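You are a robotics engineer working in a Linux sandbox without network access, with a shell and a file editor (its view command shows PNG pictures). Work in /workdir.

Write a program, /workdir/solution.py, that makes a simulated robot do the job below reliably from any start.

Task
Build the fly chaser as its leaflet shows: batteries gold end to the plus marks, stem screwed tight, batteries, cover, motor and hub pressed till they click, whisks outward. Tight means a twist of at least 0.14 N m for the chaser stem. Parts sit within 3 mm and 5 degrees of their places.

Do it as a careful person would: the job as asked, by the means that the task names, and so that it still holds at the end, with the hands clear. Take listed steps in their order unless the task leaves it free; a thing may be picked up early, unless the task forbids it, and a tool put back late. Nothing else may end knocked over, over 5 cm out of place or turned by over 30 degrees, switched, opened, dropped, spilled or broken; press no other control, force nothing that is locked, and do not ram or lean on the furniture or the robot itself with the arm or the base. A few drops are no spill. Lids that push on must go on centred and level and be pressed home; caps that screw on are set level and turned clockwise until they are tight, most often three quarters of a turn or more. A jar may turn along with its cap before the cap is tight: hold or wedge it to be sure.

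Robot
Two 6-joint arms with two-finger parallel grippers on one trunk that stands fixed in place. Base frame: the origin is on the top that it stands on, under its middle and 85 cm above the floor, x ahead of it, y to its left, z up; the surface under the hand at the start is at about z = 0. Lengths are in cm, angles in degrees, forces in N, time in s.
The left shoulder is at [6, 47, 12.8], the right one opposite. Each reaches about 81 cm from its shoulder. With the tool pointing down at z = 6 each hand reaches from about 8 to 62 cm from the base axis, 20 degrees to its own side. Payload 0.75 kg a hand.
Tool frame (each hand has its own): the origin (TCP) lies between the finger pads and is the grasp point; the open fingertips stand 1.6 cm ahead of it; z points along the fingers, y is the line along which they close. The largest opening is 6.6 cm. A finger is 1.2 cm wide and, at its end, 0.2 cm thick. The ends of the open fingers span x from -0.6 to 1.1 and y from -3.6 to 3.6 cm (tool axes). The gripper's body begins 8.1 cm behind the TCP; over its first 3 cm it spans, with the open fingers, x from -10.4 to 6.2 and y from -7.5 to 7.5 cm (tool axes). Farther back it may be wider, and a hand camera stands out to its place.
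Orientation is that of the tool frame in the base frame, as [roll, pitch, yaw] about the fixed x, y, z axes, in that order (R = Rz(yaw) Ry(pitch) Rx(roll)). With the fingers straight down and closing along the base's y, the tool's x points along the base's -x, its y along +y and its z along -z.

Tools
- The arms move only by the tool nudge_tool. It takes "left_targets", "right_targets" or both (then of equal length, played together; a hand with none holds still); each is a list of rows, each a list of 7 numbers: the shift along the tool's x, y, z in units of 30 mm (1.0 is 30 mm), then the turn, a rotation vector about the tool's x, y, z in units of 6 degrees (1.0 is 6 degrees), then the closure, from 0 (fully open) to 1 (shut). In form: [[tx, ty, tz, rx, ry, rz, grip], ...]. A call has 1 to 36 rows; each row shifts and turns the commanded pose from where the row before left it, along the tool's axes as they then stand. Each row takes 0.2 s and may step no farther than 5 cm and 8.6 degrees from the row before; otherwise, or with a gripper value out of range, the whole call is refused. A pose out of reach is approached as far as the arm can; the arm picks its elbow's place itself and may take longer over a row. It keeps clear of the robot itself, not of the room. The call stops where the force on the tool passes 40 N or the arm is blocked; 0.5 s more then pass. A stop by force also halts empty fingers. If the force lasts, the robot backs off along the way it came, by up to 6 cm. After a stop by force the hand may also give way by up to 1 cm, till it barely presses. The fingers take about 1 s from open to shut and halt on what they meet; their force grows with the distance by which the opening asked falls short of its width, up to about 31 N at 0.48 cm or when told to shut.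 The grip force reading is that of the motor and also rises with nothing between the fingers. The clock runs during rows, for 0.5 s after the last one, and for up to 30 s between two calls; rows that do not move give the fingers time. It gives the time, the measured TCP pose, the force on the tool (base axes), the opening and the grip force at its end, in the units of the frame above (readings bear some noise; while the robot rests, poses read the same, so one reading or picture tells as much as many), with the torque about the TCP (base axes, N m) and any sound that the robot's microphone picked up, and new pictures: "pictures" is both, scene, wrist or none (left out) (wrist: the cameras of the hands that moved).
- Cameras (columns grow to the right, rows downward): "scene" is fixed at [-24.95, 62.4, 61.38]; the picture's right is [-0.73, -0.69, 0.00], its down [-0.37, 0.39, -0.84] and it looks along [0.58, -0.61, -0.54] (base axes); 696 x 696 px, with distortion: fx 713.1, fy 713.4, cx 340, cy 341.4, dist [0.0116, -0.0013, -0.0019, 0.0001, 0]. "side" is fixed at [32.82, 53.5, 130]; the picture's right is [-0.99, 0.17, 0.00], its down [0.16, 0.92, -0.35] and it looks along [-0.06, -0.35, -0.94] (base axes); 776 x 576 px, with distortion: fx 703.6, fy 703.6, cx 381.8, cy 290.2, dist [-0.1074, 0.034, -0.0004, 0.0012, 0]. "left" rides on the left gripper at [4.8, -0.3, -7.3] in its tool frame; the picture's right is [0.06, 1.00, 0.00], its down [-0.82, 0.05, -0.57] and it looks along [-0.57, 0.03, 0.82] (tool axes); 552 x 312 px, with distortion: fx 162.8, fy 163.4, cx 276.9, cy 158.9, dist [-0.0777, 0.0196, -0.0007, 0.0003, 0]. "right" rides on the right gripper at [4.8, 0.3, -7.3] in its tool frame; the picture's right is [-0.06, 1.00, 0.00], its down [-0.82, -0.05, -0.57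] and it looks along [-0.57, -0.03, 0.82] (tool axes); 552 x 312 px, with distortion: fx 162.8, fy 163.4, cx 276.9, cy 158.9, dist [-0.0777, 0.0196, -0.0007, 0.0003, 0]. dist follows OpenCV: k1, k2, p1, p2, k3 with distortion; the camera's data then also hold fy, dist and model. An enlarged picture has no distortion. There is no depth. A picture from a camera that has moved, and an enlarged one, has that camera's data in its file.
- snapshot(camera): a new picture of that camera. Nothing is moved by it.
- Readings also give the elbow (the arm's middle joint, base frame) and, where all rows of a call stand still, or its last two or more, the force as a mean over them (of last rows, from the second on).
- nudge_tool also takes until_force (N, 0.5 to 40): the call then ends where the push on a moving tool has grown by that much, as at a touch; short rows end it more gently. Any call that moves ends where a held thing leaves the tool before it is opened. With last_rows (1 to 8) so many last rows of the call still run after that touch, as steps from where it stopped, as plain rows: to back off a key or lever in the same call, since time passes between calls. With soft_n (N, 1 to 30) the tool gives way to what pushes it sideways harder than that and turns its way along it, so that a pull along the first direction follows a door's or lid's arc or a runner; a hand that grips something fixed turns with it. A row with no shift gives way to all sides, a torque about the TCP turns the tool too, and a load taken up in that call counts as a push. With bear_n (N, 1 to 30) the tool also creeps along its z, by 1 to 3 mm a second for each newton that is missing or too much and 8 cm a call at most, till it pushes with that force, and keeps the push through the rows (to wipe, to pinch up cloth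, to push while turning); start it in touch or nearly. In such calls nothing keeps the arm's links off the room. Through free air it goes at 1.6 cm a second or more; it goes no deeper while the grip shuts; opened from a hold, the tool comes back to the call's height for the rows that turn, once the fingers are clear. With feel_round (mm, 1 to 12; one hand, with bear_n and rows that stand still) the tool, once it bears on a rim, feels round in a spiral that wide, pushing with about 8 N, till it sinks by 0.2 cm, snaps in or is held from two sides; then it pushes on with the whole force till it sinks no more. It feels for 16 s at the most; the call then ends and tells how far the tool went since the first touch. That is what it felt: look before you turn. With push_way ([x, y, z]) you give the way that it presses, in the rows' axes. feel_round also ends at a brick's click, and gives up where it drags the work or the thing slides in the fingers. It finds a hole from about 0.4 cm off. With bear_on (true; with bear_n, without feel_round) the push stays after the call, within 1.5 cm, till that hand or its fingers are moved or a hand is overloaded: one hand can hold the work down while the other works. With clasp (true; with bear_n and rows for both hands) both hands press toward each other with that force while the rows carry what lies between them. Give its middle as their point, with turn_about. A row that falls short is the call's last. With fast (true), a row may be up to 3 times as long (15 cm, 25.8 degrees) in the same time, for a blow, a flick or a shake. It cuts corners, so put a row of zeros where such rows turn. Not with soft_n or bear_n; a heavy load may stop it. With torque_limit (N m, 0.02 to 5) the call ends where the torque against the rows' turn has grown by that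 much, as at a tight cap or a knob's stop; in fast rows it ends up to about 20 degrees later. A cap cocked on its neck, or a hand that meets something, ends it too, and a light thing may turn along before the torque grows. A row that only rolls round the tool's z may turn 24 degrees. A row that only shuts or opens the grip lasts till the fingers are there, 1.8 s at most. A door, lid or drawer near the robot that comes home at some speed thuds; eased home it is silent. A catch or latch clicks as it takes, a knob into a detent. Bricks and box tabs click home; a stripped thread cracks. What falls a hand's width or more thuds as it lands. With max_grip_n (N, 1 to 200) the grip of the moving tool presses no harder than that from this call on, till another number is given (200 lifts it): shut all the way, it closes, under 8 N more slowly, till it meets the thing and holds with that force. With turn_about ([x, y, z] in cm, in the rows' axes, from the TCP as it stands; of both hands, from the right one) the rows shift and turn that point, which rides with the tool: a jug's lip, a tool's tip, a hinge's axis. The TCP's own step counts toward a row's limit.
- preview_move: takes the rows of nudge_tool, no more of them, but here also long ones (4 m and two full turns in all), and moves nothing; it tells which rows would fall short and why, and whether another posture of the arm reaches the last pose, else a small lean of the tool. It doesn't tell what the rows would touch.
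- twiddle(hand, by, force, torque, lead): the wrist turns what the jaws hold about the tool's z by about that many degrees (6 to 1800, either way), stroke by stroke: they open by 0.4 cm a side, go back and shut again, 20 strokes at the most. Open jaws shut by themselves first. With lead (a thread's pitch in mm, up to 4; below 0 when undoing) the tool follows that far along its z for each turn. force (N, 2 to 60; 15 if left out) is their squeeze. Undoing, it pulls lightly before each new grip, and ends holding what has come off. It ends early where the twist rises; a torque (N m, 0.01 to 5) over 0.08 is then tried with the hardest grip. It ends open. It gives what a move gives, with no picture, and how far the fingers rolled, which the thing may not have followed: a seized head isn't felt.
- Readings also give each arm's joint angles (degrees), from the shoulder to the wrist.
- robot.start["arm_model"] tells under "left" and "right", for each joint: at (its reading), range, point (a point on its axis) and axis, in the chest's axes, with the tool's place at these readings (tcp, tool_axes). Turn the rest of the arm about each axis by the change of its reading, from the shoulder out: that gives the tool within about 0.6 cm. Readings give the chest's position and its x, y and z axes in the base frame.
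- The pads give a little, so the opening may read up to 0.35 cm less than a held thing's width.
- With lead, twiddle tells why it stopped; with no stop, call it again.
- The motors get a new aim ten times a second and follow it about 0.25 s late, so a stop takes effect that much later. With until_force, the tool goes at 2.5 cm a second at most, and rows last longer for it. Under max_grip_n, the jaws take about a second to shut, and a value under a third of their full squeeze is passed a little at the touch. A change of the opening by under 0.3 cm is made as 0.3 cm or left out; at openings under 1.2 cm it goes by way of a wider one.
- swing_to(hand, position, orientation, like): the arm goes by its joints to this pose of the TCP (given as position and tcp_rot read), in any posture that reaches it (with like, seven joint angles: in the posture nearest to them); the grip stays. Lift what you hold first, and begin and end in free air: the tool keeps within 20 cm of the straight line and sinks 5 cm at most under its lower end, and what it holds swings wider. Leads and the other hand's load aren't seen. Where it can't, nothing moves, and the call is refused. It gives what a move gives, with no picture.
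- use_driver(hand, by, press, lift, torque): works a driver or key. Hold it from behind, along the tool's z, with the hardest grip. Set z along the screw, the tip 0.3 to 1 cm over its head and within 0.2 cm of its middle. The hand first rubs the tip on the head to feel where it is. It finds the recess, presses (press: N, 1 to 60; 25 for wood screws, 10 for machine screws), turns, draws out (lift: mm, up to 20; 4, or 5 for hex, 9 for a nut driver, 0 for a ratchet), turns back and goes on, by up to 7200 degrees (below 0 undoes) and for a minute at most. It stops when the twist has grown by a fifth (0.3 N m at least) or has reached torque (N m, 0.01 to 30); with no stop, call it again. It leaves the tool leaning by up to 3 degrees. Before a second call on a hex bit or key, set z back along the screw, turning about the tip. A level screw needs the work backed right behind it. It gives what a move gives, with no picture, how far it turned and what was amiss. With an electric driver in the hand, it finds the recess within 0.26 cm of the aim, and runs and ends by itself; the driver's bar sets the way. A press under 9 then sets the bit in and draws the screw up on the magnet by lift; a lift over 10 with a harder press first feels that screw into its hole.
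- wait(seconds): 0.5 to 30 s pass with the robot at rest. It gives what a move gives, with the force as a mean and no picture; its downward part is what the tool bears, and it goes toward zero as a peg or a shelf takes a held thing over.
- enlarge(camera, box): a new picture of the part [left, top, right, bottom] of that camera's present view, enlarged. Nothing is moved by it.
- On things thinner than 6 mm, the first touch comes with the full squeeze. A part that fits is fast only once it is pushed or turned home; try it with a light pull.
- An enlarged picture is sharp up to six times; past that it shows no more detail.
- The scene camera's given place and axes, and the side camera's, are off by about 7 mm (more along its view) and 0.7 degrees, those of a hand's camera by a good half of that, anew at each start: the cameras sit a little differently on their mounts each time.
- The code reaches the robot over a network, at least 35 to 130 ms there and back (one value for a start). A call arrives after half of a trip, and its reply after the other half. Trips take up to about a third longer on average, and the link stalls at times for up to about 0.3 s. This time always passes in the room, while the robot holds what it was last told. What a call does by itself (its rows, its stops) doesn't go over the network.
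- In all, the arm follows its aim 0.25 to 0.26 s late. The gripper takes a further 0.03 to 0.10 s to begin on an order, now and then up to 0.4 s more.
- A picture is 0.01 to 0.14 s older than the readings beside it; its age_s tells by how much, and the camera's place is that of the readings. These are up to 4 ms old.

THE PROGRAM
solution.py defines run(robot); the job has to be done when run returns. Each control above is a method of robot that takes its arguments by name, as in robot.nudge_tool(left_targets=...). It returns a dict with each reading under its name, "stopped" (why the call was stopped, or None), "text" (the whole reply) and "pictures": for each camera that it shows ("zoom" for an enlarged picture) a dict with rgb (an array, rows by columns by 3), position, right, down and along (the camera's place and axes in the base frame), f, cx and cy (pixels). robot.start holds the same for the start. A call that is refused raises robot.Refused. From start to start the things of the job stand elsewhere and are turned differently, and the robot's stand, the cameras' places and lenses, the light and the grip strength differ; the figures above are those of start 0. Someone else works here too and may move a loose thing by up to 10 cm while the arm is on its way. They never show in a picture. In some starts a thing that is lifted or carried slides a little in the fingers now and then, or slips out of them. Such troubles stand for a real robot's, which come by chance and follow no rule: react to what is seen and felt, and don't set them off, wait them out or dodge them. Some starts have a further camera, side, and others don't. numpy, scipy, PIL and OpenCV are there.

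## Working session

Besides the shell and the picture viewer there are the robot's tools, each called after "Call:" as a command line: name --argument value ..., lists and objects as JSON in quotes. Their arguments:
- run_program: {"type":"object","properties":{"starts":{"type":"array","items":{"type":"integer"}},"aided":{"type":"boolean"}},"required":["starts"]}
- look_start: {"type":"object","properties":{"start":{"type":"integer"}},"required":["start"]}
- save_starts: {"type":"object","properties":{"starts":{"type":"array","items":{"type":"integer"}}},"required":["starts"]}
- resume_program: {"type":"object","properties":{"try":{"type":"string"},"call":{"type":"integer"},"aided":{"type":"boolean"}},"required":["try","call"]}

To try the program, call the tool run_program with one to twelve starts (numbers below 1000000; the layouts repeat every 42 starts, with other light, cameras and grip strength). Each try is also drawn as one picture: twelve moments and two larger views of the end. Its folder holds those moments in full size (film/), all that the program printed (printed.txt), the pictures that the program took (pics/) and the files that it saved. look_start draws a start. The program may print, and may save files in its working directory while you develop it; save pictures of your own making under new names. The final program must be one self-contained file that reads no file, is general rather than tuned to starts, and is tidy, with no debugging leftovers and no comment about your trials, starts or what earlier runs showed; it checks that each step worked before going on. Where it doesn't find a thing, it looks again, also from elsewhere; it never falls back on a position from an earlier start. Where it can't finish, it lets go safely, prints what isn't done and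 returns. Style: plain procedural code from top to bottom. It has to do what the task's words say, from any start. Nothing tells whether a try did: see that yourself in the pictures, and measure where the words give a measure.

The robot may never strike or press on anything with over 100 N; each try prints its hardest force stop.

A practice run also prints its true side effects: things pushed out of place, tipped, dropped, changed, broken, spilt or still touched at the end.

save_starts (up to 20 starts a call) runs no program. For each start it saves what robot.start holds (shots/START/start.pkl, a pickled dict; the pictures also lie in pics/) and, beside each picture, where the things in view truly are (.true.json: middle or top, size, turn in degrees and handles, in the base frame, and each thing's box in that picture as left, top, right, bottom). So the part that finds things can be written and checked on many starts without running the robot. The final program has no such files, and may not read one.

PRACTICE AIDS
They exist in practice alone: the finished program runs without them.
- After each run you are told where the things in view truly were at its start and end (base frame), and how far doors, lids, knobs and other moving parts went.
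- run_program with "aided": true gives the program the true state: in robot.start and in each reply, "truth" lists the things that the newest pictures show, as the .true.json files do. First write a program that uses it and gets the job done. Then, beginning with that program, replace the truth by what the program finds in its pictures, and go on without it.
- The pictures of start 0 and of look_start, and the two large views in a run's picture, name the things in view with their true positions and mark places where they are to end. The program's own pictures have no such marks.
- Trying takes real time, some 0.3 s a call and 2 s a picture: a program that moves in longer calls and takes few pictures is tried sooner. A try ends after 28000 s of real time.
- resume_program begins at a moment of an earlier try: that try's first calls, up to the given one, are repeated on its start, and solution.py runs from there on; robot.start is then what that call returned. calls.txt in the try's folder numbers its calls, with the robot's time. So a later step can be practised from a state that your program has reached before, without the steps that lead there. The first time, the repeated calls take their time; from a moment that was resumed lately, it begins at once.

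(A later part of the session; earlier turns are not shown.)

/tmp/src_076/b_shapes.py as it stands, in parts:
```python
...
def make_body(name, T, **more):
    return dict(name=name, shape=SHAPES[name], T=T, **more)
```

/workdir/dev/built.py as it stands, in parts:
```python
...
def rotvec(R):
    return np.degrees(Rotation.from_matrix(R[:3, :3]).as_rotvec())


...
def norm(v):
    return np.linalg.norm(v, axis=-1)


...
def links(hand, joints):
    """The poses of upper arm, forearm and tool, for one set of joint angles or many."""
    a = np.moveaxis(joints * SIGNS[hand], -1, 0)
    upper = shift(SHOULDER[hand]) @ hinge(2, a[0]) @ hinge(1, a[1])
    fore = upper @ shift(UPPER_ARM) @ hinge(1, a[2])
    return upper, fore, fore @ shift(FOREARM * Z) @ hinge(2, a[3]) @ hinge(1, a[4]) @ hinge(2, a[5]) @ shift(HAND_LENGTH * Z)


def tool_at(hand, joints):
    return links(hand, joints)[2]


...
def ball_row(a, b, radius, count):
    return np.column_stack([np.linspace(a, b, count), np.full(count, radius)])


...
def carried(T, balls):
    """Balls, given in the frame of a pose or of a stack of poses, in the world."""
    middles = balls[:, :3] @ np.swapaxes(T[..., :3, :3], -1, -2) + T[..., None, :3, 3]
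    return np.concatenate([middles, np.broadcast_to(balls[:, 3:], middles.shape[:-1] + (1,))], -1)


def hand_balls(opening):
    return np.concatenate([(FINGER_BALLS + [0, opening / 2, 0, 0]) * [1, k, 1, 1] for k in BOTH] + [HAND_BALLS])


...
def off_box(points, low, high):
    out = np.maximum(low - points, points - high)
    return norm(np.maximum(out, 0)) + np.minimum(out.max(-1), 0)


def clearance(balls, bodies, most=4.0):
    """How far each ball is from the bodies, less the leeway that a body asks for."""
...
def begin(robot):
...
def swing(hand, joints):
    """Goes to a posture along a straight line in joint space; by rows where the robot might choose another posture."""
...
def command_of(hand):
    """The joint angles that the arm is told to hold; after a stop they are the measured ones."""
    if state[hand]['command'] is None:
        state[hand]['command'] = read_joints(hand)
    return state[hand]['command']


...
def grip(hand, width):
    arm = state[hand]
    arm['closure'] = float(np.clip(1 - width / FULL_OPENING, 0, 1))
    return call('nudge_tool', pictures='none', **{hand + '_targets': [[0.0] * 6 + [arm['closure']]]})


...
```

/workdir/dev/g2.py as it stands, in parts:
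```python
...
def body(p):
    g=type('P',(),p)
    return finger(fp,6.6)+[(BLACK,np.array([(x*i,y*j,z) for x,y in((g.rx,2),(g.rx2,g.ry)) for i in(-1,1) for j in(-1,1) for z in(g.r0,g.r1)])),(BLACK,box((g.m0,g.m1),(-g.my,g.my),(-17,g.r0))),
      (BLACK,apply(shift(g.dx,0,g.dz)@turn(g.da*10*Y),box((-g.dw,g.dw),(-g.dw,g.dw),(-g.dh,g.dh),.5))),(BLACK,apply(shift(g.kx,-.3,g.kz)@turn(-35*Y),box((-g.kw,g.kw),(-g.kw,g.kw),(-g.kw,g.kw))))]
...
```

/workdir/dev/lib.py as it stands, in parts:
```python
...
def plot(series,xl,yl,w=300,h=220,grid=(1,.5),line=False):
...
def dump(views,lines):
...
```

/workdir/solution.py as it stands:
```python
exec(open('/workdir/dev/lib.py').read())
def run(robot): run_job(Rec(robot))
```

```bash
cd /workdir && grep -l preview_move dev/*.py | head; cat runs/089_start554713/printed.txt | head -30; grep -n "plan\|TROUBLE" runs/089_start554713/log.txt | cut -c1-200 | head -60; ls runs/089_start554713/ | head -30
```

```text
battery: left hand out of reach, approached as far as the arm can
9:112 plan left direct 5.71 [-0.44  0.    1.13] [-0.09  0.17 -0.98] 1.44 1.8 
35:185 plan left relay 45.93 [0.   0.74 1.18] [-0.34  0.22 -0.91] 5.0 1.6 
37:191 TROUBLE left hand out of reach, approached as far as the arm can
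42:207 plan left direct 57.11 [-0.11  0.59  1.34] [-0.44  0.05 -0.9 ] 1.44 0.8 
69:290 plan left direct 0.57 [ 0.2  -0.    4.13] [-0.   -0.01 -1.  ] 1.32 1.8 
101:386 plan left direct 3.01 [-0.04  0.4  10.41] [ 0.04 -0.41 -0.91] 2.18 1.8 
155:610 plan left direct 7.42 [-0.08  0.76  2.42] [-0.04 -0.4  -0.91] 3.4 1.8 
190:697 plan right direct 16.5 [2.91 0.   1.85] [-0.67 -0.32 -0.67] 1.44 1.8 
227:810 plan left direct 1.71 [0.2  0.   1.78] [-0.    0.01 -1.  ] 1.4 1.8 
251:888 plan left direct 9.55 [-0.41  0.    1.83] [ 0.23  0.09 -0.97] 1.4 1.8 
calls.txt
ck_0104_stock.pkl
ck_0129_battery.pkl
ck_0167_battery.pkl
ck_0176_battery_home.pkl
ck_0228_battery.pkl
ck_0271_battery.pkl
ck_0281_battery_home.pkl
ck_0312_cover.pkl
ck_0369_cover.pkl
ck_0378_cover_home.pkl
ck_0407_stem.pkl
ck_0508_stem.pkl
ck_0595_stem.pkl
ck_0602_stem_home.pkl
ck_0629_motor.pkl
ck_0680_motor.pkl
ck_0689_motor_home.pkl
ck_0714_hub.pkl
ck_0755_hub.pkl
ck_0796_hub.pkl
ck_0803_hub_home.pkl
ck_0827_whisk.pkl
ck_0870_whisk.pkl
ck_0879_whisk_home.pkl
ck_0905_whisk.pkl
ck_0948_whisk.pkl
ck_0957_whisk_home.pkl
film
film.png
```

```bash
cd /workdir && cat > dev/x_prev.py <<'EOF'
exec(open('/workdir/dev/lib.py').read())
def run(robot):
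    begin(robot)
    hand='left'
    swing(hand,np.array([5.,-15,120,0,70,-50]))
    rng=np.random.default_rng(0);out=[]
    for k in range(14):
        q=np.array([rng.uniform(-10,30),rng.uniform(-15,0),rng.uniform(135,158),rng.uniform(-20,20),rng.uniform(55,95),rng.uniform(-150,50)])
        D=inv(tool_at(hand,command_of(hand)))@tool_at(hand,q)
        try:r=robot.preview_move(left_targets=[[*(D[:3,3]/3).tolist(),*(rotvec(D)/6).tolist(),0.5]])
        except robot.Refused as e:print('refused',e);continue
        print(q.round(),tool_at(hand,q)[:3,3].round(1),{k:v for k,v in r.items() if k!='text'} if k<3 else '',r['text'])
EOF
cp dev/x_prev.py solution.py
```

```text
(no output)
```

Call:
run_program --starts '[19]' --aided true

```text
start 19: the program ran to its end; ended at 3 s after 15 calls; force stops 0; side effects: none; picture: runs/090_start19/film.png
truly, at the start (base frame, cm): fly chaser base middle [22.4, 18.9, 2.8], turned -179.0 degrees; pink fly whisk middle [31.1, 41.2, 1.2], turned 99.0 degrees; pink fly whisk middle [34.9, 29.8, 2.4], turned 3.0 degrees; chaser battery middle [18.0, 45.2, 0.7], turned -122.0 degrees; chaser battery middle [21.0, 27.7, 1.5], turned 119.0 degrees; battery cover middle [26.1, -3.1, 2.8], turned -27.0 degrees; chaser stem middle [37.7, -4.0, 7.5], turned 90.0 degrees; motor head middle [40.1, 0.9, 2.4], turned -171.0 degrees; red rotor hub middle [24.8, -18.1, 1.6], turned 27.0 degrees; small parts board middle [32.2, 11.0, 1.6], turned -90.0 degrees; fly chaser leaflet middle [55.6, 0.5, 13.3], turned -90.0 degrees; cookie can lid middle [26.5, 48.5, 0.2], turned 90.0 degrees; label printer print button middle [51.0, 49.5, 7.8], slid to -0.0 (shut 0.0, open 0.2); market dial scale pan middle [64.3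, 33.2, 20.3], slid to -0.0 (shut 0.0, open 1.6); order card middle [28.0, -27.0, 0.0], turned -90.0 degrees; empty cookie can middle [27.0, 59.0, 5.0], turned 90.0 degrees
truly, at the end (base frame, cm): fly chaser base middle [22.4, 18.9, 2.8], turned -179.0 degrees; pink fly whisk middle [31.1, 41.2, 1.2], turned 99.0 degrees; pink fly whisk middle [34.9, 29.8, 2.4], turned 3.0 degrees; chaser battery middle [18.1, 45.2, 0.7], turned -122.0 degrees; chaser battery middle [21.0, 27.7, 1.5], turned 119.0 degrees; battery cover middle [26.1, -3.1, 2.8], turned -27.0 degrees; chaser stem middle [37.7, -4.0, 7.5], turned 90.0 degrees; motor head middle [40.1, 0.9, 2.4], turned -171.0 degrees; red rotor hub middle [24.8, -18.1, 1.6], turned 27.0 degrees; cookie can lid middle [26.5, 48.5, 0.2], turned 90.0 degrees; label printer print button middle [51.0, 49.5, 7.8], slid to -0.0 (shut 0.0, open 0.2); empty cookie can middle [27.0, 59.0, 5.0], turned 90.0 degrees; label printer middle [53.2, 52.0, 5.1], turned -90.0 degrees; label printer roll cover middle [58.3, 52.0, 10.4], turned to -0.0 degrees (shut 0.0, open 100.0); small parts board middle [32.2, 11.0, 1.6], turned -90.0 degrees; cookie can lid middle [27.0, 70.0, 10.2], turned 90.0 degrees
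truly, parts that move: label printer print button slides from 0 (shut) to 2 (open) mm: -0 at the start, -0 to -0 on the way, -0 at the end; market dial scale pan slides from 0 (shut) to 16 (open) mm: -0 at the start, -0 to -0 on the way, -0 at the end; label printer roll cover turns from 0 (shut) to 100 (open) degrees: -0 at the start, -0 to -0 on the way, -0 at the end
w': 90.0, 'tilt': 0, 'foot_top_z': [0.0, 10.0]}, {'name': 'label printer', 'centre': [53.2, 52.0, 5.1], 'size': [12.0, 21.5, 10.2], 'yaw': -90.0, 'tilt': 0, 'foot_top_z': [0.0, 10.2]}, {'name': 'label printer roll cover', 'centre': [58.3, 52.0, 10.4], 'handles': [[52.8, 52.0, 9.7]], 'moves': 'turns', 'axis': [0.0, 1.0, 0.0], 'pivot': [63.6, 52.0, 7.7], 'now': -0.0, 'shut_open': [0.0, 100.0]}, {'name': 'small parts board', 'centre': [32.2, 11.0, 1.6], 'size': [62.0, 23.0, 3.1], 'yaw': -90.0, 'tilt': 0, 'foot_top_z': [0.0, 3.1]}, {'name': 'cookie can lid', 'centre': [27.0, 70.0, 10.2], 'size': [8.7, 8.7, 0.4], 'yaw': 90.0, 'tilt': 0, 'foot_top_z': [10.0, 10.4]}], 'pictures': {}} left hand would fall short: row 1 (row 1: the arm would meet the robot's body; short by 5.3 cm and 12.0 degrees; no clear posture reaches the last pose from here)
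[  2.  -9. 136. -15.  82. -21.] [22.3 51.6  8.3]  every row is in reach
[ 15.  -9. 158.  19.  82. -20.] [ 6.3 40.2  5.8]  left hand would fall short: row 1 (row 1: the arm would meet the robot's body; short by 11.3 cm and 25.0 degrees; no clear posture reaches the last pose from here)
[ 18.  -9. 138.   9.  76. -88.] [20.5 39.3  6.6]  every row is in reach
[  9.  -2. 156.  -6.  78. -86.] [ 8.3 48.6  3.7]  left hand would fall short: row 1 (row 1: the arm would meet the robot's body; short by 11.8 cm and 29.0 degrees; no clear posture reaches the last pose from here)
[ 14. -10. 144.  16.  64. -25.] [20.9 38.4  4. ]  every row is in reach
[  -7.   -3.  153.  -10.   90. -138.] [ 7.8 50.8  7.3]  left hand would fall short: row 1 (row 1: the arm would meet the robot's body; short by 8.6 cm and 31.0 degrees; no clear posture reaches the last pose from here)
[   3.  -13.  145.   12.   64. -140.] [21.5 42.4  4.2]  every row is in reach
[  6. -12. 137.   3.  67. -16.] [25.8 43.8  6.6]  every row is in reach
[ -2.  -1. 143. -16.  80.  35.] [16.6 52.7  4.8]  left hand would fall short: row 1 (row 1: the arm would meet the robot's body; short by 2.1 cm and 8.0 degrees; no clear posture reaches the last pose from here)
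[  8.  -1. 146.  -3.  80.  49.] [14.3 46.9  4.1]  left hand would fall short: row 1 (row 1: the arm would meet the robot's body; short by 5.9 cm and 26.0 degrees; no clear posture reaches the last pose from here)
[ 28.  -8. 152.  -0.  76.   7.] [11.5 44.1  3.8]  left hand would fall short: row 1 (row 1: the arm would meet the robot's body; short by 9.6 cm and 20.0 degrees; no clear posture reaches the last pose from here)
```

```bash
cd /workdir && cat > dev/x_prev.py <<'EOF'
exec(open('/workdir/dev/lib.py').read())
def run(robot):
    begin(robot)
    rng=np.random.default_rng(1);out=[]
    for hand,n in(('left',900),('right',300)):
        swing(hand,np.array([5.,-15,120,0,70,-50*(hand=='left')]))
        k=0
        while k<n:
            q=np.array([rng.uniform(-30,50),rng.uniform(-30,15),rng.uniform(128,158),rng.uniform(-60,60),rng.uniform(30,115),rng.uniform(-170,170)])
            fold=q[2]+.4*q[4]*np.cos(np.radians(q[3]));T=tool_at(hand,q)
            if not 160<fold<182 or not 0.5<T[2,3]<16:continue
            D=inv(tool_at(hand,command_of(hand)))@T;k+=1
            try:r=robot.preview_move(**{hand+'_targets':[[*(D[:3,3]/3).tolist(),*(rotvec(D)/6).tolist(),0.5]]})
            except robot.Refused as e:continue
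            out.append((hand,q,r['text']))
        swing(hand,HOME[hand])
    pickle.dump(out,open('prev.pkl','wb'))
EOF
cp dev/x_prev.py solution.py
```

```text
(no output)
```

Call:
run_program --starts '[19]'

```text
start 19: the program ran to its end; ended at 117 s after 1204 calls; force stops 0; side effects: none; picture: runs/091_start19/film.png
truly, at the start (base frame, cm): fly chaser base middle [22.4, 18.9, 2.8], turned -179.0 degrees; pink fly whisk middle [31.1, 41.2, 1.2], turned 99.0 degrees; pink fly whisk middle [34.9, 29.8, 2.4], turned 3.0 degrees; chaser battery middle [18.0, 45.2, 0.7], turned -122.0 degrees; chaser battery middle [21.0, 27.7, 1.5], turned 119.0 degrees; battery cover middle [26.1, -3.1, 2.8], turned -27.0 degrees; chaser stem middle [37.7, -4.0, 7.5], turned 90.0 degrees; motor head middle [40.1, 0.9, 2.4], turned -171.0 degrees; red rotor hub middle [24.8, -18.1, 1.6], turned 27.0 degrees; small parts board middle [32.2, 11.0, 1.6], turned -90.0 degrees; fly chaser leaflet middle [55.6, 0.5, 13.3], turned -90.0 degrees; cookie can lid middle [26.5, 48.5, 0.2], turned 90.0 degrees; label printer print button middle [51.0, 49.5, 7.8], slid to -0.0 (shut 0.0, open 0.2); market dial scale pan middle [64.3, 33.2, 20.3], slid to -0.0 (shut 0.0, open 1.6); order card middle [28.0, -27.0, 0.0], turned -90.0 degrees; empty cookie can middle [27.0, 59.0, 5.0], turned 90.0 degrees
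truly, at the end (base frame, cm): fly chaser base middle [22.4, 18.9, 2.8], turned -179.0 degrees; pink fly whisk middle [31.1, 41.2, 1.2], turned 99.0 degrees; pink fly whisk middle [34.9, 29.8, 2.4], turned 3.0 degrees; chaser battery middle [18.1, 45.2, 0.7], turned -122.0 degrees; chaser battery middle [21.0, 27.7, 1.5], turned 119.0 degrees; battery cover middle [26.1, -3.1, 2.8], turned -27.0 degrees; chaser stem middle [37.7, -4.0, 7.5], turned 90.0 degrees; motor head middle [40.1, 0.9, 2.4], turned -171.0 degrees; red rotor hub middle [24.8, -18.1, 1.6], turned 27.0 degrees; wafer rolls bag middle [32.0, -43.9, 1.3]; order card middle [28.0, -27.0, 0.0], turned -90.0 degrees; cookie can lid middle [26.5, 48.5, 0.2], turned 90.0 degrees; empty cookie can middle [27.0, 59.0, 5.0], turned 90.0 degrees; impulse bag sealer press arm middle [55.0, -36.4, 13.2], turned to -24.0 degrees (shut -24.0, open 0.0); label printer print button middle [51.0, 49.5, 7.8], slid to -0.0 (shut 0.0, open 0.2); cookie can lid middle [27.0, 70.0, 10.2], turned 90.0 degrees
truly, parts that move: label printer print button slides from 0 (shut) to 2 (open) mm: -0 at the start, -0 to -0 on the way, -0 at the end; market dial scale pan slides from 0 (shut) to 16 (open) mm: -0 at the start, -0 to -0 on the way, -0 at the end; label printer roll cover turns from 0 (shut) to 100 (open) degrees: -0 at the start, -0 to -0 on the way, -0 at the end; impulse bag sealer film dial turns from 0 (shut) to 90 (open) degrees: 0 at the start, 0 to 0 on the way, 0 at the end; impulse bag sealer press arm turns from -24 (shut) to 0 (open) degrees: -24 at the start, -24 to -24 on the way, -24 at the end
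```

```bash
cd /workdir && cat > /tmp/an.py <<'EOF'
exec(open('/workdir/dev/lib.py').read())
import re,collections
O=pickle.load(open('/workdir/runs/091_start19/prev.pkl','rb'))
print(collections.Counter((h,re.sub(r'[-\d.]+','#',t)[:150]) for h,q,t in O))
H=np.array([h for h,q,t in O]);Q=np.array([q for h,q,t in O]);ok=np.array(['every row' in t for h,q,t in O]);body=np.array(["robot's body" in t for h,q,t in O])
fold=Q[:,2]+.4*Q[:,4]*np.cos(np.radians(Q[:,3]))
for a in range(160,182,2):
    m=(fold>=a)&(fold<a+2);print(a,m.sum(),ok[m].mean().round(2),body[m].mean().round(2))
T=np.array([tool_at(h,q) for h,q in zip(H,Q)]);S=np.array([SHOULDER[h] for h in H])
r=norm(T[:,:2,3]-S[:,:2])
for a in range(6,24,1):
    m=(r>=a)&(r<a+1);print('r',a,m.sum(),ok[m].mean().round(2) if m.any() else '')
pickle.dump((H,Q,ok,body),open('/tmp/prev.pkl','wb'))
EOF
python3 /tmp/an.py; grep -n "trunk" src/*.py | head
```

```text
Counter({('left', 'every row is in reach'): 573, ('left', "left hand would fall short: row # (row #: the arm would meet the robot's body; short by # cm and # degrees; no clear posture reaches the last pose fro"): 216, ('right', 'every row is in reach'): 209, ('left', 'left hand would fall short: row # (row #: joint # at its end (# is at the shoulder); short by # cm and # degrees; another posture of the arm reaches t'): 82, ('right', "right hand would fall short: row # (row #: the arm would meet the robot's body; short by # cm and # degrees; no clear posture reaches the last pose fr"): 75, ('left', 'left hand would fall short: row # (row #: joint # at its end (# is at the shoulder); short by # cm and # degrees; no clear posture reaches the last po'): 26, ('right', 'right hand would fall short: row # (row #: joint # at its end (# is at the shoulder); short by # cm and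 # degrees; another posture of the arm reaches '): 11, ('left', "left hand would fall short: row # (row #: the arm would meet the robot's body; short by # cm and # degrees; another posture of the arm reaches the las"): 3, ('right', 'right hand would fall short: row # (row #: joint # at its end (# is at the shoulder); short by # cm and # degrees; no clear posture reaches the last p'): 3, ('right', "right hand would fall short: row # (row #: the arm would meet the robot's body; short by # cm and # degrees; another posture of the arm reaches the la"): 2})
160 94 0.87 0.0
162 131 0.88 0.01
164 114 0.86 0.01
166 128 0.8 0.07
168 152 0.82 0.09
170 88 0.74 0.15
172 126 0.49 0.4
174 99 0.45 0.45
176 99 0.34 0.57
178 84 0.39 0.56
180 85 0.24 0.69
r 6 3 0.0
r 7 9 0.0
r 8 25 0.12
r 9 28 0.25
r 10 37 0.3
r 11 67 0.31
r 12 65 0.32
r 13 59 0.47
r 14 82 0.57
r 15 77 0.58
r 16 101 0.68
r 17 99 0.73
r 18 92 0.77
r 19 92 0.83
r 20 85 0.84
r 21 87 0.8
r 22 74 0.85
r 23 61 0.9
src/b_shapes.py:133:    trunk=[(HIDDEN, lathe([(5.6, 0), (5.6, 8)], n=12)),
src/g_find.py:57:    return [dict(shape=body['shape'], T=body['T']) for body in things_but(*left_out) if body['name'] not in ('table', 'zone', 'unknown', 'trunk')]
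src/k_job.py:26:    state['things'] = [make_body('table', np.eye(4)), make_body('trunk', np.eye(4))] + unknown
```

```bash
cd /workdir && sed -n 118,141p src/b_shapes.py; cat > /tmp/an2.py <<'EOF'
exec(open('/workdir/dev/lib.py').read())
H,Q,ok,body=pickle.load(open('/tmp/prev.pkl','rb'))
use=ok|body;H,Q,y=H[use],Q[use],body[use]
T=np.array([tool_at(h,q) for h,q in zip(H,Q)]);S=np.array([SHOULDER[h] for h in H])
def score(d):
    o=np.argsort(d);ys=y[o];err=np.cumsum(~ys)+(ys.sum()-np.cumsum(ys));k=err.argmin();return err[k],d[o][k].round(2),d[y].max().round(2),d[~y].min().round(2)
print(len(y),y.sum())
trunk=[make_body('trunk',np.eye(4))]
B=carried(T,hand_balls(3.3))
print('trunk all',score(clearance(B,trunk,20).min(1)),'hand',score(clearance(B[:,FINGERS:],trunk,20).min(1)))
for z0,z1 in((0,2),(0,8),(0,13),(0,18),(0,25),(8,18),(12.8,12.8)):
  for nm,b in(('all',B),('hand',B[:,FINGERS:]),('fing',B[:,:FINGERS])):
    P=b[...,:3]-S[:,None]*[1,1,0];dz=np.maximum(np.maximum(z0-P[...,2],P[...,2]-z1),0)
    d=(np.hypot(norm(P[...,:2]),dz)-b[...,3]).min(1);print(z0,z1,nm,score(d))
U=np.array([links(h,q)[0] for h,q in zip(H,Q)])
for L in(10,20,30):
    ub=carried(U,ball_row((0,0,0),(0,0,L),0,12))
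    d=(norm(B[:,:,None,:3]-ub[:,None,:,:3])-B[:,:,None,3]).min((1,2));print('upper',L,score(d))
EOF
python3 /tmp/an2.py
```

```text
    cover=[(WHITE, box(3.75, 3.37, (0, 2.31))), (WHITE, box(2.01, 0.66, (2.0, 3.86), 0.15))],
    stem=[(STEEL, lathe([(1.09, 0), (1.09, 12)])), (HOLE, lathe([(0.44, -0.005), (0.44, 1)], n=16)),
          (STEEL, lathe([(0.595, 12), (0.595, 13.15), (0.54, 13.31), (0.4, 13.4)], n=20))],
    motor=[(TEAL, lathe([(1.63, 0), (1.7, 0.07), (1.7, 2.98)])), (WHITE, lathe([(1.705, 2.98), (1.705, 3.6)])),
           (TEAL, lathe([(1.7, 3.6), (1.7, 4.13), (1.46, 4.48)])), (HOLE, lathe([(0.64, -0.005), (0.64, 1)], n=20)),
           (STEEL, lathe([(0.25, 4.48), (0.25, 5.53), (0.15, 5.68)], n=12))],
    hub=hub_solids(),
    whisk=whisk_solids(),
    board=board_solids(),
    leaflet=[(WHITE, np.array([(x + d, y, z) for x, z in ((-9.6, 0.75), (4.7, 26.5)) for y in (-21, 21) for d in (0, 0.15)]))],
    scale=[(GREEN, box((-6.9, 8.6), 8.25, (0, 17), 1.0)), (STEEL, box((-8.9, 10.0), 9.9, (19.9, 20.3))),
           (WHITE, along_x(lathe([(7.6, -8.3), (7.6, -6.8)], (0, 8.5))))],
    printer=[(BLACK, box((-9.4, 5.7), 5.9, (0, 7.7), 0.3)), (BLACK, box((-15.7, -9.4), 3.95, (0, 3.05), 0.3)),
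             (BLACK, box((-3.75, 5.7), 5.9, (7.7, 10.6), 0.6)), (WHITE, lathe([(1, 7.7), (1, 7.95)], (-7.3, -2.5), 12))],
    table=[(HIDDEN, box(150, 150, (-5, 0)))],
    trunk=[(HIDDEN, lathe([(5.6, 0), (5.6, 8)], n=12)),
           (HIDDEN, np.r_[lathe([(3, 8)], n=8), lathe([(3, 60)], (-18, 0), 8)])] + [
        (HIDDEN, lathe(profile, (6, 47 * k), 12)) for k in BOTH for profile in ([(11, 0), (11, 1)], [(7, 0), (7, 8), (5, 16)])],
).items()}
SHAPES['battery']['spin'], SHAPES['stem']['spin'], SHAPES['motor']['spin'] = X, Z, Z


def make_body(name, T, **more):
    return dict(name=name, shape=SHAPES[name], T=T, **more)
1078 296
trunk all (np.int64(130), np.float32(3.03), np.float32(5.16), np.float32(-1.38)) hand (np.int64(177), np.float32(3.31), np.float32(11.17), np.float32(-1.38))
0 2 all (np.int64(75), np.float64(12.47), np.float64(14.71), np.float64(10.56))
0 2 hand (np.int64(180), np.float64(13.04), np.float64(21.46), np.float64(10.56))
0 2 fing (np.int64(95), np.float64(13.18), np.float64(18.73), np.float64(10.77))
0 8 all (np.int64(129), np.float64(10.65), np.float64(12.89), np.float64(7.04))
0 8 hand (np.int64(178), np.float64(10.65), np.float64(19.11), np.float64(7.04))
0 8 fing (np.int64(135), np.float64(11.04), np.float64(18.11), np.float64(7.07))
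0 13 all (np.int64(177), np.float64(8.68), np.float64(12.89), np.float64(4.05))
0 13 hand (np.int64(200), np.float64(10.12), np.float64(18.22), np.float64(4.05))
0 13 fing (np.int64(177), np.float64(11.12), np.float64(18.05), np.float64(5.69))
0 18 all (np.int64(197), np.float64(8.67), np.float64(12.89), np.float64(3.73))
0 18 hand (np.int64(220), np.float64(8.99), np.float64(17.98), np.float64(3.73))
0 18 fing (np.int64(187), np.float64(10.64), np.float64(18.05), np.float64(5.58))
0 25 all (np.int64(205), np.float64(8.67), np.float64(12.89), np.float64(3.73))
0 25 hand (np.int64(235), np.float64(8.72), np.float64(17.98), np.float64(3.73))
0 25 fing (np.int64(188), np.float64(10.64), np.float64(18.05), np.float64(5.58))
8 18 all (np.int64(205), np.float64(8.67), np.float64(13.33), np.float64(3.73))
8 18 hand (np.int64(220), np.float64(8.99), np.float64(17.98), np.float64(3.73))
8 18 fing (np.int64(193), np.float64(11.15), np.float64(18.05), np.float64(5.58))
12.8 12.8 all (np.int64(206), np.float64(9.46), np.float64(14.82), np.float64(4.12))
12.8 12.8 hand (np.int64(210), np.float64(10.28), np.float64(18.23), np.float64(4.12))
12.8 12.8 fing (np.int64(220), np.float64(11.8), np.float64(18.32), np.float64(5.73))
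upper 10 (np.int64(210), np.float64(9.48), np.float64(14.82), np.float64(4.12))
upper 20 (np.int64(210), np.float64(9.48), np.float64(14.82), np.float64(4.12))
upper 30 (np.int64(210), np.float64(9.46), np.float64(14.82), np.float64(4.12))
```

```bash
cd /workdir && cat > /tmp/an3.py <<'EOF'
exec(open('/workdir/dev/lib.py').read())
from scipy.optimize import minimize
H,Q,ok,body=pickle.load(open('/tmp/prev.pkl','rb'))
use=ok|body;H,Q,y=H[use],Q[use],body[use]
T=np.array([tool_at(h,q) for h,q in zip(H,Q)]);S=np.array([SHOULDER[h] for h in H])
def score(d):
    o=np.argsort(d);ys=y[o];err=np.cumsum(~ys)+(ys.sum()-np.cumsum(ys));k=err.argmin();return int(err[k]),float(d[o][k].round(2)),float(d[y].max().round(2)),float(d[~y].min().round(2))
B=carried(T,hand_balls(3.3));P=B[...,:3]-S[:,None]*[1,1,0]
for R in (7,9,10,11,12):
  for h in(0,1,2,3,4,6):
    dc=np.hypot(np.maximum(norm(P[...,:2])-R,0),np.maximum(P[...,2]-h,0))-B[...,3]
    db=off_box(P,np.array([-R,-R,-5]),np.array([R,R,h]))-B[...,3]
    print(R,h,'cyl',score(dc.min(1)),'box',score(db.min(1)))
P0=T[:,:3,3]-S*[1,1,0]
im=np.hstack([plot([(norm(P0[y,:2]),P0[y,2]),(norm(P0[~y,:2]),P0[~y,2])],(5,25),(0,16),600,480,(1,1)),plot([(P0[y&(P0[:,2]<6),0],P0[y&(P0[:,2]<6),1]),(P0[~y&(P0[:,2]<6),0],P0[~y&(P0[:,2]<6),1])],(-5,25),(-20,20),360,480,(5,5))])
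cv2.imwrite('/tmp/p.png',im)
EOF
python3 /tmp/an3.py
```

```text
7 0 cyl (105, 7.61, 11.34, 4.92) box (130, 6.87, 11.1, 3.27)
7 1 cyl (98, 7.07, 10.57, 4.47) box (121, 6.1, 10.3, 2.92)
7 2 cyl (88, 6.77, 9.83, 4.22) box (110, 6.0, 9.55, 2.74)
7 3 cyl (79, 5.91, 9.13, 4.17) box (97, 5.34, 8.83, 2.55)
7 4 cyl (74, 5.37, 8.48, 4.17) box (88, 4.48, 8.16, 2.2)
7 6 cyl (69, 4.72, 7.0, 2.99) box (77, 3.79, 6.55, 1.84)
9 0 cyl (132, 6.33, 10.23, 3.19) box (156, 5.67, 10.03, 1.44)
9 1 cyl (120, 5.87, 9.37, 2.7) box (152, 4.78, 9.16, 0.96)
9 2 cyl (107, 5.13, 8.54, 2.26) box (143, 5.07, 8.31, 0.5)
9 3 cyl (99, 4.9, 7.75, 2.17) box (133, 3.33, 7.5, 0.01)
9 4 cyl (84, 3.96, 7.0, 2.17) box (118, 3.24, 6.72, -0.23)
9 6 cyl (73, 2.94, 5.69, 1.98) box (97, 1.89, 5.35, -0.33)
10 0 cyl (145, 5.66, 9.78, 2.19) box (175, 4.94, 9.78, 0.45)
10 1 cyl (131, 4.85, 8.87, 1.89) box (165, 4.35, 8.78, 0.1)
10 2 cyl (125, 4.52, 8.0, 1.32) box (156, 3.75, 7.8, -0.29)
10 3 cyl (110, 4.12, 7.15, 1.17) box (147, 3.74, 6.93, -0.73)
10 4 cyl (98, 2.98, 6.34, 1.17) box (138, 1.95, 6.1, -1.23)
10 6 cyl (79, 1.88, 4.89, 1.0) box (110, 1.02, 4.59, -1.23)
11 0 cyl (160, 5.2, 9.78, 1.19) box (192, 4.95, 9.78, -0.48)
11 1 cyl (148, 4.46, 8.78, 1.08) box (182, 4.36, 8.78, -0.56)
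11 2 cyl (135, 3.64, 7.78, 0.49) box (171, 3.36, 7.78, -1.01)
11 3 cyl (127, 2.75, 6.78, 0.17) box (161, 2.39, 6.78, -1.34)
11 4 cyl (116, 2.76, 5.78, 0.17) box (154, 2.35, 5.78, -1.73)
11 6 cyl (90, 1.58, 4.17, 0.05) box (125, 0.72, 3.9, -2.23)
12 0 cyl (175, 4.89, 9.78, 0.19) box (210, 4.43, 9.78, -0.85)
12 1 cyl (166, 3.96, 8.78, 0.19) box (203, 3.89, 8.78, -1.48)
12 2 cyl (153, 3.08, 7.78, -0.1) box (191, 2.94, 7.78, -1.56)
12 3 cyl (139, 2.26, 6.78, -0.23) box (176, 1.94, 6.78, -2.01)
12 4 cyl (129, 1.71, 5.78, -0.42) box (162, 1.47, 5.78, -2.34)
12 6 cyl (101, 0.76, 3.78, -0.82) box (144, -0.64, 3.78, -3.23)
```

View /tmp/p.png

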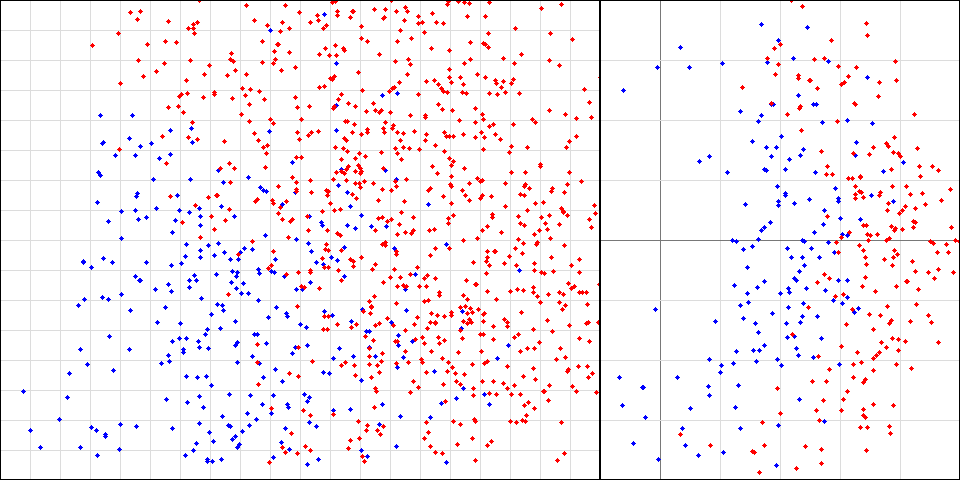

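```bash
cd /workdir && cat > /tmp/an4.py <<'EOF'
exec(open('/workdir/dev/lib.py').read())
from scipy.optimize import minimize
H,Q,ok,body=pickle.load(open('/tmp/prev.pkl','rb'))
use=ok|body;H,Q,y=H[use],Q[use],body[use]
T=np.array([tool_at(h,q) for h,q in zip(H,Q)]);S=np.array([SHOULDER[h] for h in H])
T[:,:2,3]-=S[:,:2]
def score(d):
    o=np.argsort(d);ys=y[o];err=np.cumsum(~ys)+(ys.sum()-np.cumsum(ys));k=err.argmin();return int(err[k]),float(d[o][k].round(2)),float(d[y].max().round(2)),float(d[~y].min().round(2))
def dist(p,K):
    b=p[:4*K].reshape(K,4);z0=p[-1]
    b=np.vstack([b,b*[1,-1,1,1]])
    B=carried(T,b);dz=np.maximum(B[...,2]-z0,0)
    return (np.hypot(norm(B[...,:2]),dz)-B[...,3]).min(1)
rng=np.random.default_rng(0)
for K in(1,2,3):
    best=None
    for t in range(6):
        p=np.r_[np.column_stack([rng.normal(0,3,K),rng.uniform(0,6,K),rng.uniform(-12,1,K),np.full(K,13)]).ravel(),3]
        r=minimize(lambda p:np.logaddexp(0,dist(p,K)*np.where(y,1,-1)*3).sum(),p,method='BFGS',options=dict(maxiter=150))
        if best is None or r.fun<best.fun:best=r
    print(K,best.fun,best.x,score(dist(best.x,K)))
EOF
python3 /tmp/an4.py
```

```text
1 324.51951855623895 [-0.38  1.57 -5.38 17.34  2.43] (93, -0.11, 3.79, -2.75)
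2 192.26532956117762 [ -0.89   1.09 -11.76  19.67   0.24  -3.48  -0.07  13.42   1.81] (66, 0.47, 2.09, -2.21)
3 127.29765733198735 [ -9.19   0.   -12.82  14.97   0.38   3.96  -6.01  15.82   0.08   2.28   1.53  12.51   1.8 ] (43, -0.0, 2.43, -1.58)
```

```bash
cd /workdir && cat > dev/x_prev.py <<'EOF'
exec(open('/workdir/dev/lib.py').read())
def run(robot):
    begin(robot)
    rng=np.random.default_rng(2);out=[];hand='left'
    swing(hand,np.array([5.,-15,120,0,70,-20]))
    for width,asked,n in((1,1,700),(6.6,6.6,700),(3,3,700),(3,6.6,300)):
        grip(hand,width);k=0
        while k<n:
            q=np.array([rng.uniform(-40,60),rng.uniform(-30,25),rng.uniform(120,160),rng.uniform(-70,70),rng.uniform(30,115),rng.uniform(-150,120)])
            T=tool_at(hand,q);r=norm(T[:2,3]-SHOULDER[hand][:2])
            if not 10<r<19 or not 0.5<T[2,3]<9 or T[2,2]>-.3:continue
            D=inv(tool_at(hand,command_of(hand)))@T;k+=1
            try:r=robot.preview_move(**{hand+'_targets':[[*(D[:3,3]/3).tolist(),*(rotvec(D)/6).tolist(),1-asked/6.6]]})
            except robot.Refused as e:continue
            out.append((width,asked,q,r['text']))
    swing(hand,HOME[hand])
    pickle.dump(out,open('prev.pkl','wb'))
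EOF
cp dev/x_prev.py solution.py
```

```text
(no output)
```

Call:
run_program --starts '[19]' --aided true

```text
start 19: the program ran to its end; ended at 227 s after 2406 calls; force stops 0; side effects: none; picture: runs/092_start19/film.png
truly, at the start (base frame, cm): fly chaser base middle [22.4, 18.9, 2.8], turned -179.0 degrees; pink fly whisk middle [31.1, 41.2, 1.2], turned 99.0 degrees; pink fly whisk middle [34.9, 29.8, 2.4], turned 3.0 degrees; chaser battery middle [18.0, 45.2, 0.7], turned -122.0 degrees; chaser battery middle [21.0, 27.7, 1.5], turned 119.0 degrees; battery cover middle [26.1, -3.1, 2.8], turned -27.0 degrees; chaser stem middle [37.7, -4.0, 7.5], turned 90.0 degrees; motor head middle [40.1, 0.9, 2.4], turned -171.0 degrees; red rotor hub middle [24.8, -18.1, 1.6], turned 27.0 degrees; small parts board middle [32.2, 11.0, 1.6], turned -90.0 degrees; fly chaser leaflet middle [55.6, 0.5, 13.3], turned -90.0 degrees; cookie can lid middle [26.5, 48.5, 0.2], turned 90.0 degrees; label printer print button middle [51.0, 49.5, 7.8], slid to -0.0 (shut 0.0, open 0.2); market dial scale pan middle [64.3, 33.2, 20.3], slid to -0.0 (shut 0.0, open 1.6); order card middle [28.0, -27.0, 0.0], turned -90.0 degrees; empty cookie can middle [27.0, 59.0, 5.0], turned 90.0 degrees
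truly, at the end (base frame, cm): fly chaser base middle [22.4, 18.9, 2.8], turned -179.0 degrees; pink fly whisk middle [31.1, 41.2, 1.2], turned 99.0 degrees; pink fly whisk middle [34.9, 29.8, 2.4], turned 3.0 degrees; chaser battery middle [18.1, 45.2, 0.7], turned -122.0 degrees; chaser battery middle [21.0, 27.7, 1.5], turned 119.0 degrees; battery cover middle [26.1, -3.1, 2.8], turned -27.0 degrees; chaser stem middle [37.7, -4.0, 7.5], turned 90.0 degrees; motor head middle [40.1, 0.9, 2.4], turned -171.0 degrees; red rotor hub middle [24.8, -18.1, 1.6], turned 27.0 degrees; small parts board middle [32.2, 11.0, 1.6], turned -90.0 degrees; fly chaser leaflet middle [55.6, 0.5, 13.3], turned -90.0 degrees; cookie can lid middle [26.5, 48.5, 0.2], turned 90.0 degrees; empty cookie can middle [27.0, 59.0, 5.0], turned 90.0 degrees; order card middle [28.0, -27.0, 0.0], turned -90.0 degrees; label printer print button middle [51.0, 49.5, 7.8], slid to -0.0 (shut 0.0, open 0.2); cookie can lid middle [27.0, 70.0, 10.2], turned 90.0 degrees
truly, parts that move: label printer print button slides from 0 (shut) to 2 (open) mm: -0 at the start, -0 to -0 on the way, -0 at the end; market dial scale pan slides from 0 (shut) to 16 (open) mm: -0 at the start, -0 to -0 on the way, -0 at the end; label printer roll cover turns from 0 (shut) to 100 (open) degrees: -0 at the start, -0 to -0 on the way, -0 at the end
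```

```bash
cd /workdir && cat > /tmp/an5.py <<'EOF'
exec(open('/workdir/dev/lib.py').read())
from scipy.optimize import minimize
from multiprocessing import Pool
import re,collections
O=pickle.load(open('/workdir/runs/092_start19/prev.pkl','rb'))
print(collections.Counter(re.sub(r'[-\d.]+','#',t)[:130] for w,a,q,t in O))
O=[o for o in O if 'every row' in o[3] or ("robot's body" in o[3] and 'no clear' in o[3])]
W=np.array([o[0] for o in O]);A=np.array([o[1] for o in O]);Q=np.array([o[2] for o in O]);y=np.array(["robot's body" in o[3] for o in O])
for w,a in sorted(set(zip(W,A))):m=(W==w)&(A==a);print(w,a,m.sum(),y[m].mean())
T=tool_at('left',Q);T[:,:2,3]-=SHOULDER['left'][:2]
pickle.dump((W,A,Q,y),open('/tmp/prev2.pkl','wb'))
def score(d):
    o=np.argsort(d);ys=y[o];err=np.cumsum(~ys)+(ys.sum()-np.cumsum(ys));k=err.argmin();return int(err[k]),float(d[o][k].round(2)),float(d[y].max().round(2)),float(d[~y].min().round(2))
def dist(p,K):
    b=p[:5*K].reshape(K,5);z0,x0=p[-2:]
    L=np.repeat(b[None,:,:3],len(T),0);L[...,1]+=b[:,4]*W[:,None]/2
    L=np.concatenate([L,L*[1,-1,1]],1)
    B=L@np.swapaxes(T[:,:3,:3],1,2)+T[:,None,:3,3]-[x0,0,z0]
    return (norm(B)-np.tile(b[:,3],2)).min(1)
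def fit(a):
    K,s=a;rng=np.random.default_rng(s)
    p=np.r_[np.column_stack([rng.normal(-1,3,K),rng.uniform(0,4,K),np.linspace(1,-12,K),np.full(K,13),np.linspace(1,0,K)]).ravel(),1.8,0]
    r=minimize(lambda p:np.logaddexp(0,dist(p,K)*np.where(y,1,-1)*4).sum(),p,method='BFGS',options=dict(maxiter=150))
    return r.fun,r.x
with Pool(4) as P:
  for K in(3,4,5):
    f,x=min(P.map(fit,[(K,s) for s in range(4)]),key=lambda r:r[0]);print(K,f,score(dist(x,K)),x[-2:]);print(x[:-2].reshape(K,5))
EOF
nproc; OMP_NUM_THREADS=1 python3 /tmp/an5.py
```

```text
2
Counter({'every row is in reach': 1219, "left hand would fall short: row # (row #: the arm would meet the robot's body; short by # cm and # degrees; no clear posture reach": 1131, "left hand would fall short: row # (row #: the arm would meet the robot's body; short by # cm and # degrees; another posture of the": 27, 'left hand would fall short: row # (row #: joint # at its end (# is at the shoulder); short by # cm and # degrees; no clear posture': 12, 'left hand would fall short: row # (row #: joint # at its end (# is at the shoulder); short by # cm and # degrees; another posture ': 11})
1.0 1.0 685 0.4481751824817518
3.0 3.0 685 0.4583941605839416
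3.0 6.6 294 0.43197278911564624
6.6 6.6 686 0.5583090379008746
3 419.94251033668183 (158, -0.04, 1.46, -2.16) [3.7  0.16]
[[  0.03   0.18  -0.24  13.     0.89]
 [  0.02   1.16  -8.89  16.45   0.49]
 [-14.65   3.24  -6.19   5.36   0.14]]
4 383.7495328058723 (149, 0.21, 1.15, -1.98) [3.7 0.2]
[[  0.09   0.33   0.18  12.69   0.77]
 [  0.16   2.23 -10.87  17.06  -0.48]
 [  0.02   0.14  -5.49  14.88   1.1 ]
 [-13.77  -2.94  -6.03   5.79  -0.15]]
5 376.65689172649274 (147, 0.09, 1.1, -2.11) [3.68 0.23]
[[  0.29   0.42   0.8   12.14   0.82]
 [ -1.52   1.18  -1.54  12.17   0.81]
 [  0.22   0.37  -5.65  14.75   1.07]
 [-14.12  -3.19  -5.79   5.47  -0.06]
 [  0.07   2.06 -10.85  17.11  -0.37]]
```

```bash
cd /workdir && cat > /tmp/an6.py <<'EOF'
exec(open('/workdir/dev/lib.py').read())
W,A,Q,y=pickle.load(open('/tmp/prev2.pkl','rb'))
T=tool_at('left',Q);T[:,:2,3]-=SHOULDER['left'][:2]
b=np.array([[0.09,.33,.18,12.69,.77],[.16,2.23,-10.87,17.06,-.48],[.02,.14,-5.49,14.88,1.1],[-13.77,-2.94,-6.03,5.79,-.15]])
L=np.repeat(b[None,:,:3],len(T),0);L[...,1]+=b[:,4]*W[:,None]/2
L=np.concatenate([L,L*[1,-1,1]],1);B=L@np.swapaxes(T[:,:3,:3],1,2)+T[:,None,:3,3]-[.2,0,3.7]
d=(norm(B)-np.tile(b[:,3],2)).min(1)
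az=np.degrees(np.arctan2(T[:,1,3],T[:,0,3]))
ims=[plot([(x[y],d[y]),(x[~y],d[~y])],xl,(-3,3),480,320,(g,1)) for x,xl,g in((az,(-90,90),15),(T[:,2,3],(0,9),1),(Q[:,5],(-150,120),30),(Q[:,0],(-40,60),10))]
cv2.imwrite('/tmp/p.png',np.vstack([np.hstack(ims[:2]),np.hstack(ims[2:])]))
EOF
python3 /tmp/an6.py
```

```text
(no output)
```

View /tmp/p.png

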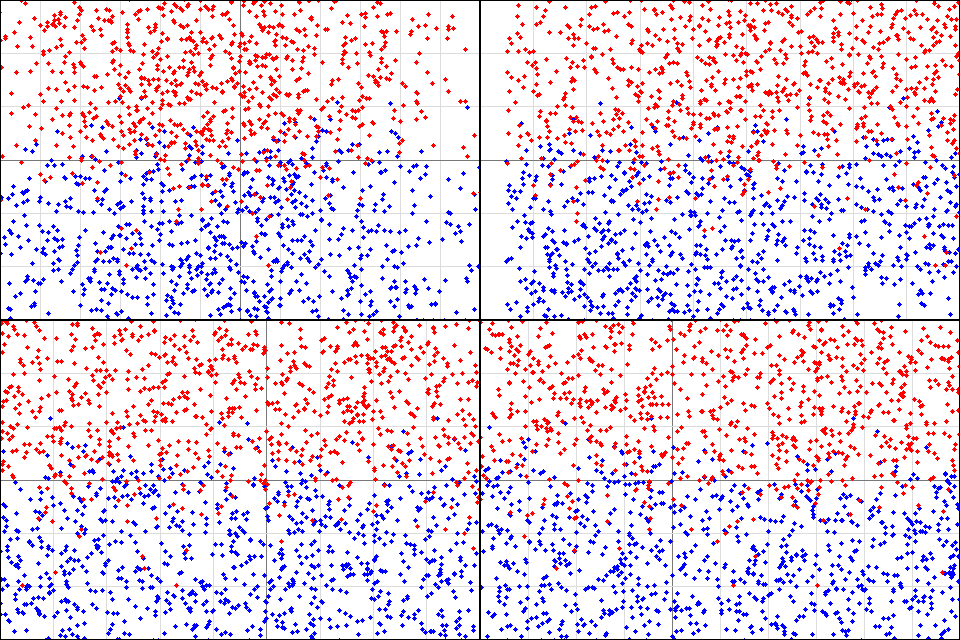

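```bash
cd /workdir && cat > /tmp/an7.py <<'EOF'
exec(open('/workdir/dev/lib.py').read())
from scipy.optimize import minimize
W,A,Q,y=pickle.load(open('/tmp/prev2.pkl','rb'))
H0,Q0,ok,body=pickle.load(open('/tmp/prev.pkl','rb'));m=(ok|body)&(H0=='left')
W=np.r_[W,np.full(m.sum(),6.6)];Q=np.r_[Q,Q0[m]];y=np.r_[y,body[m]]
T=tool_at('left',Q);T[:,:2,3]-=SHOULDER['left'][:2]
B=np.array([carried(t,hand_balls(w)) for t,w in zip(T,W)])
def score(d):
    o=np.argsort(d);ys=y[o];err=np.cumsum(~ys)+(ys.sum()-np.cumsum(ys));k=err.argmin();return int(err[k]),float(d[o][k].round(2)),float(d[y].max().round(2)),float(d[~y].min().round(2))
def dist(p):
    r=norm(B[...,:2]-[p[4],0]);z=B[...,2];P=np.stack([r,z],-1)
    pts=np.array([(p[0],-5),(p[0],p[1]),(p[2],p[3]),(0,p[3])]);d=[]
    for a,b in zip(pts,pts[1:]):
        t=np.clip((P-a)@(b-a)/((b-a)@(b-a)),0,1);d.append(norm(P-a-t[...,None]*(b-a)))
    inside=(r<np.interp(z,[p[1],p[3]],[p[0],p[2]]))&(z<p[3])
    d=np.min(d,0)*np.where(inside,-1,1)-B[...,3]
    return np.minimum(d[:,:FINGERS].min(1)-p[5],d[:,FINGERS:].min(1)-p[6])
for p in([11,1,5,8,0,2,2],[11,1,5,16,0,2,2],[9,3,5,6,0,4,4]):
    r=minimize(lambda p:np.logaddexp(0,dist(p)*np.where(y,1,-1)*4).sum(),p,method='Powell',options=dict(maxfev=1200))
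    print(r.fun,r.x,score(dist(r.x)),len(y))
EOF
OMP_NUM_THREADS=1 timeout 550 python3 /tmp/an7.py
```

```text
323.53688285123246 [10.99  8.04  4.08  9.79 -0.14  0.44  0.33] (127, 0.06, 2.62, -1.24) 3142
321.2746744709915 [11.74  8.48 -2.8  12.99 -0.19 -0.3  -0.4 ] (130, 0.04, 2.49, -1.21) 3142
321.27578957837704 [11.74  8.48 -4.81 13.62 -0.19 -0.3  -0.4 ] (130, 0.05, 2.49, -1.21) 3142
```

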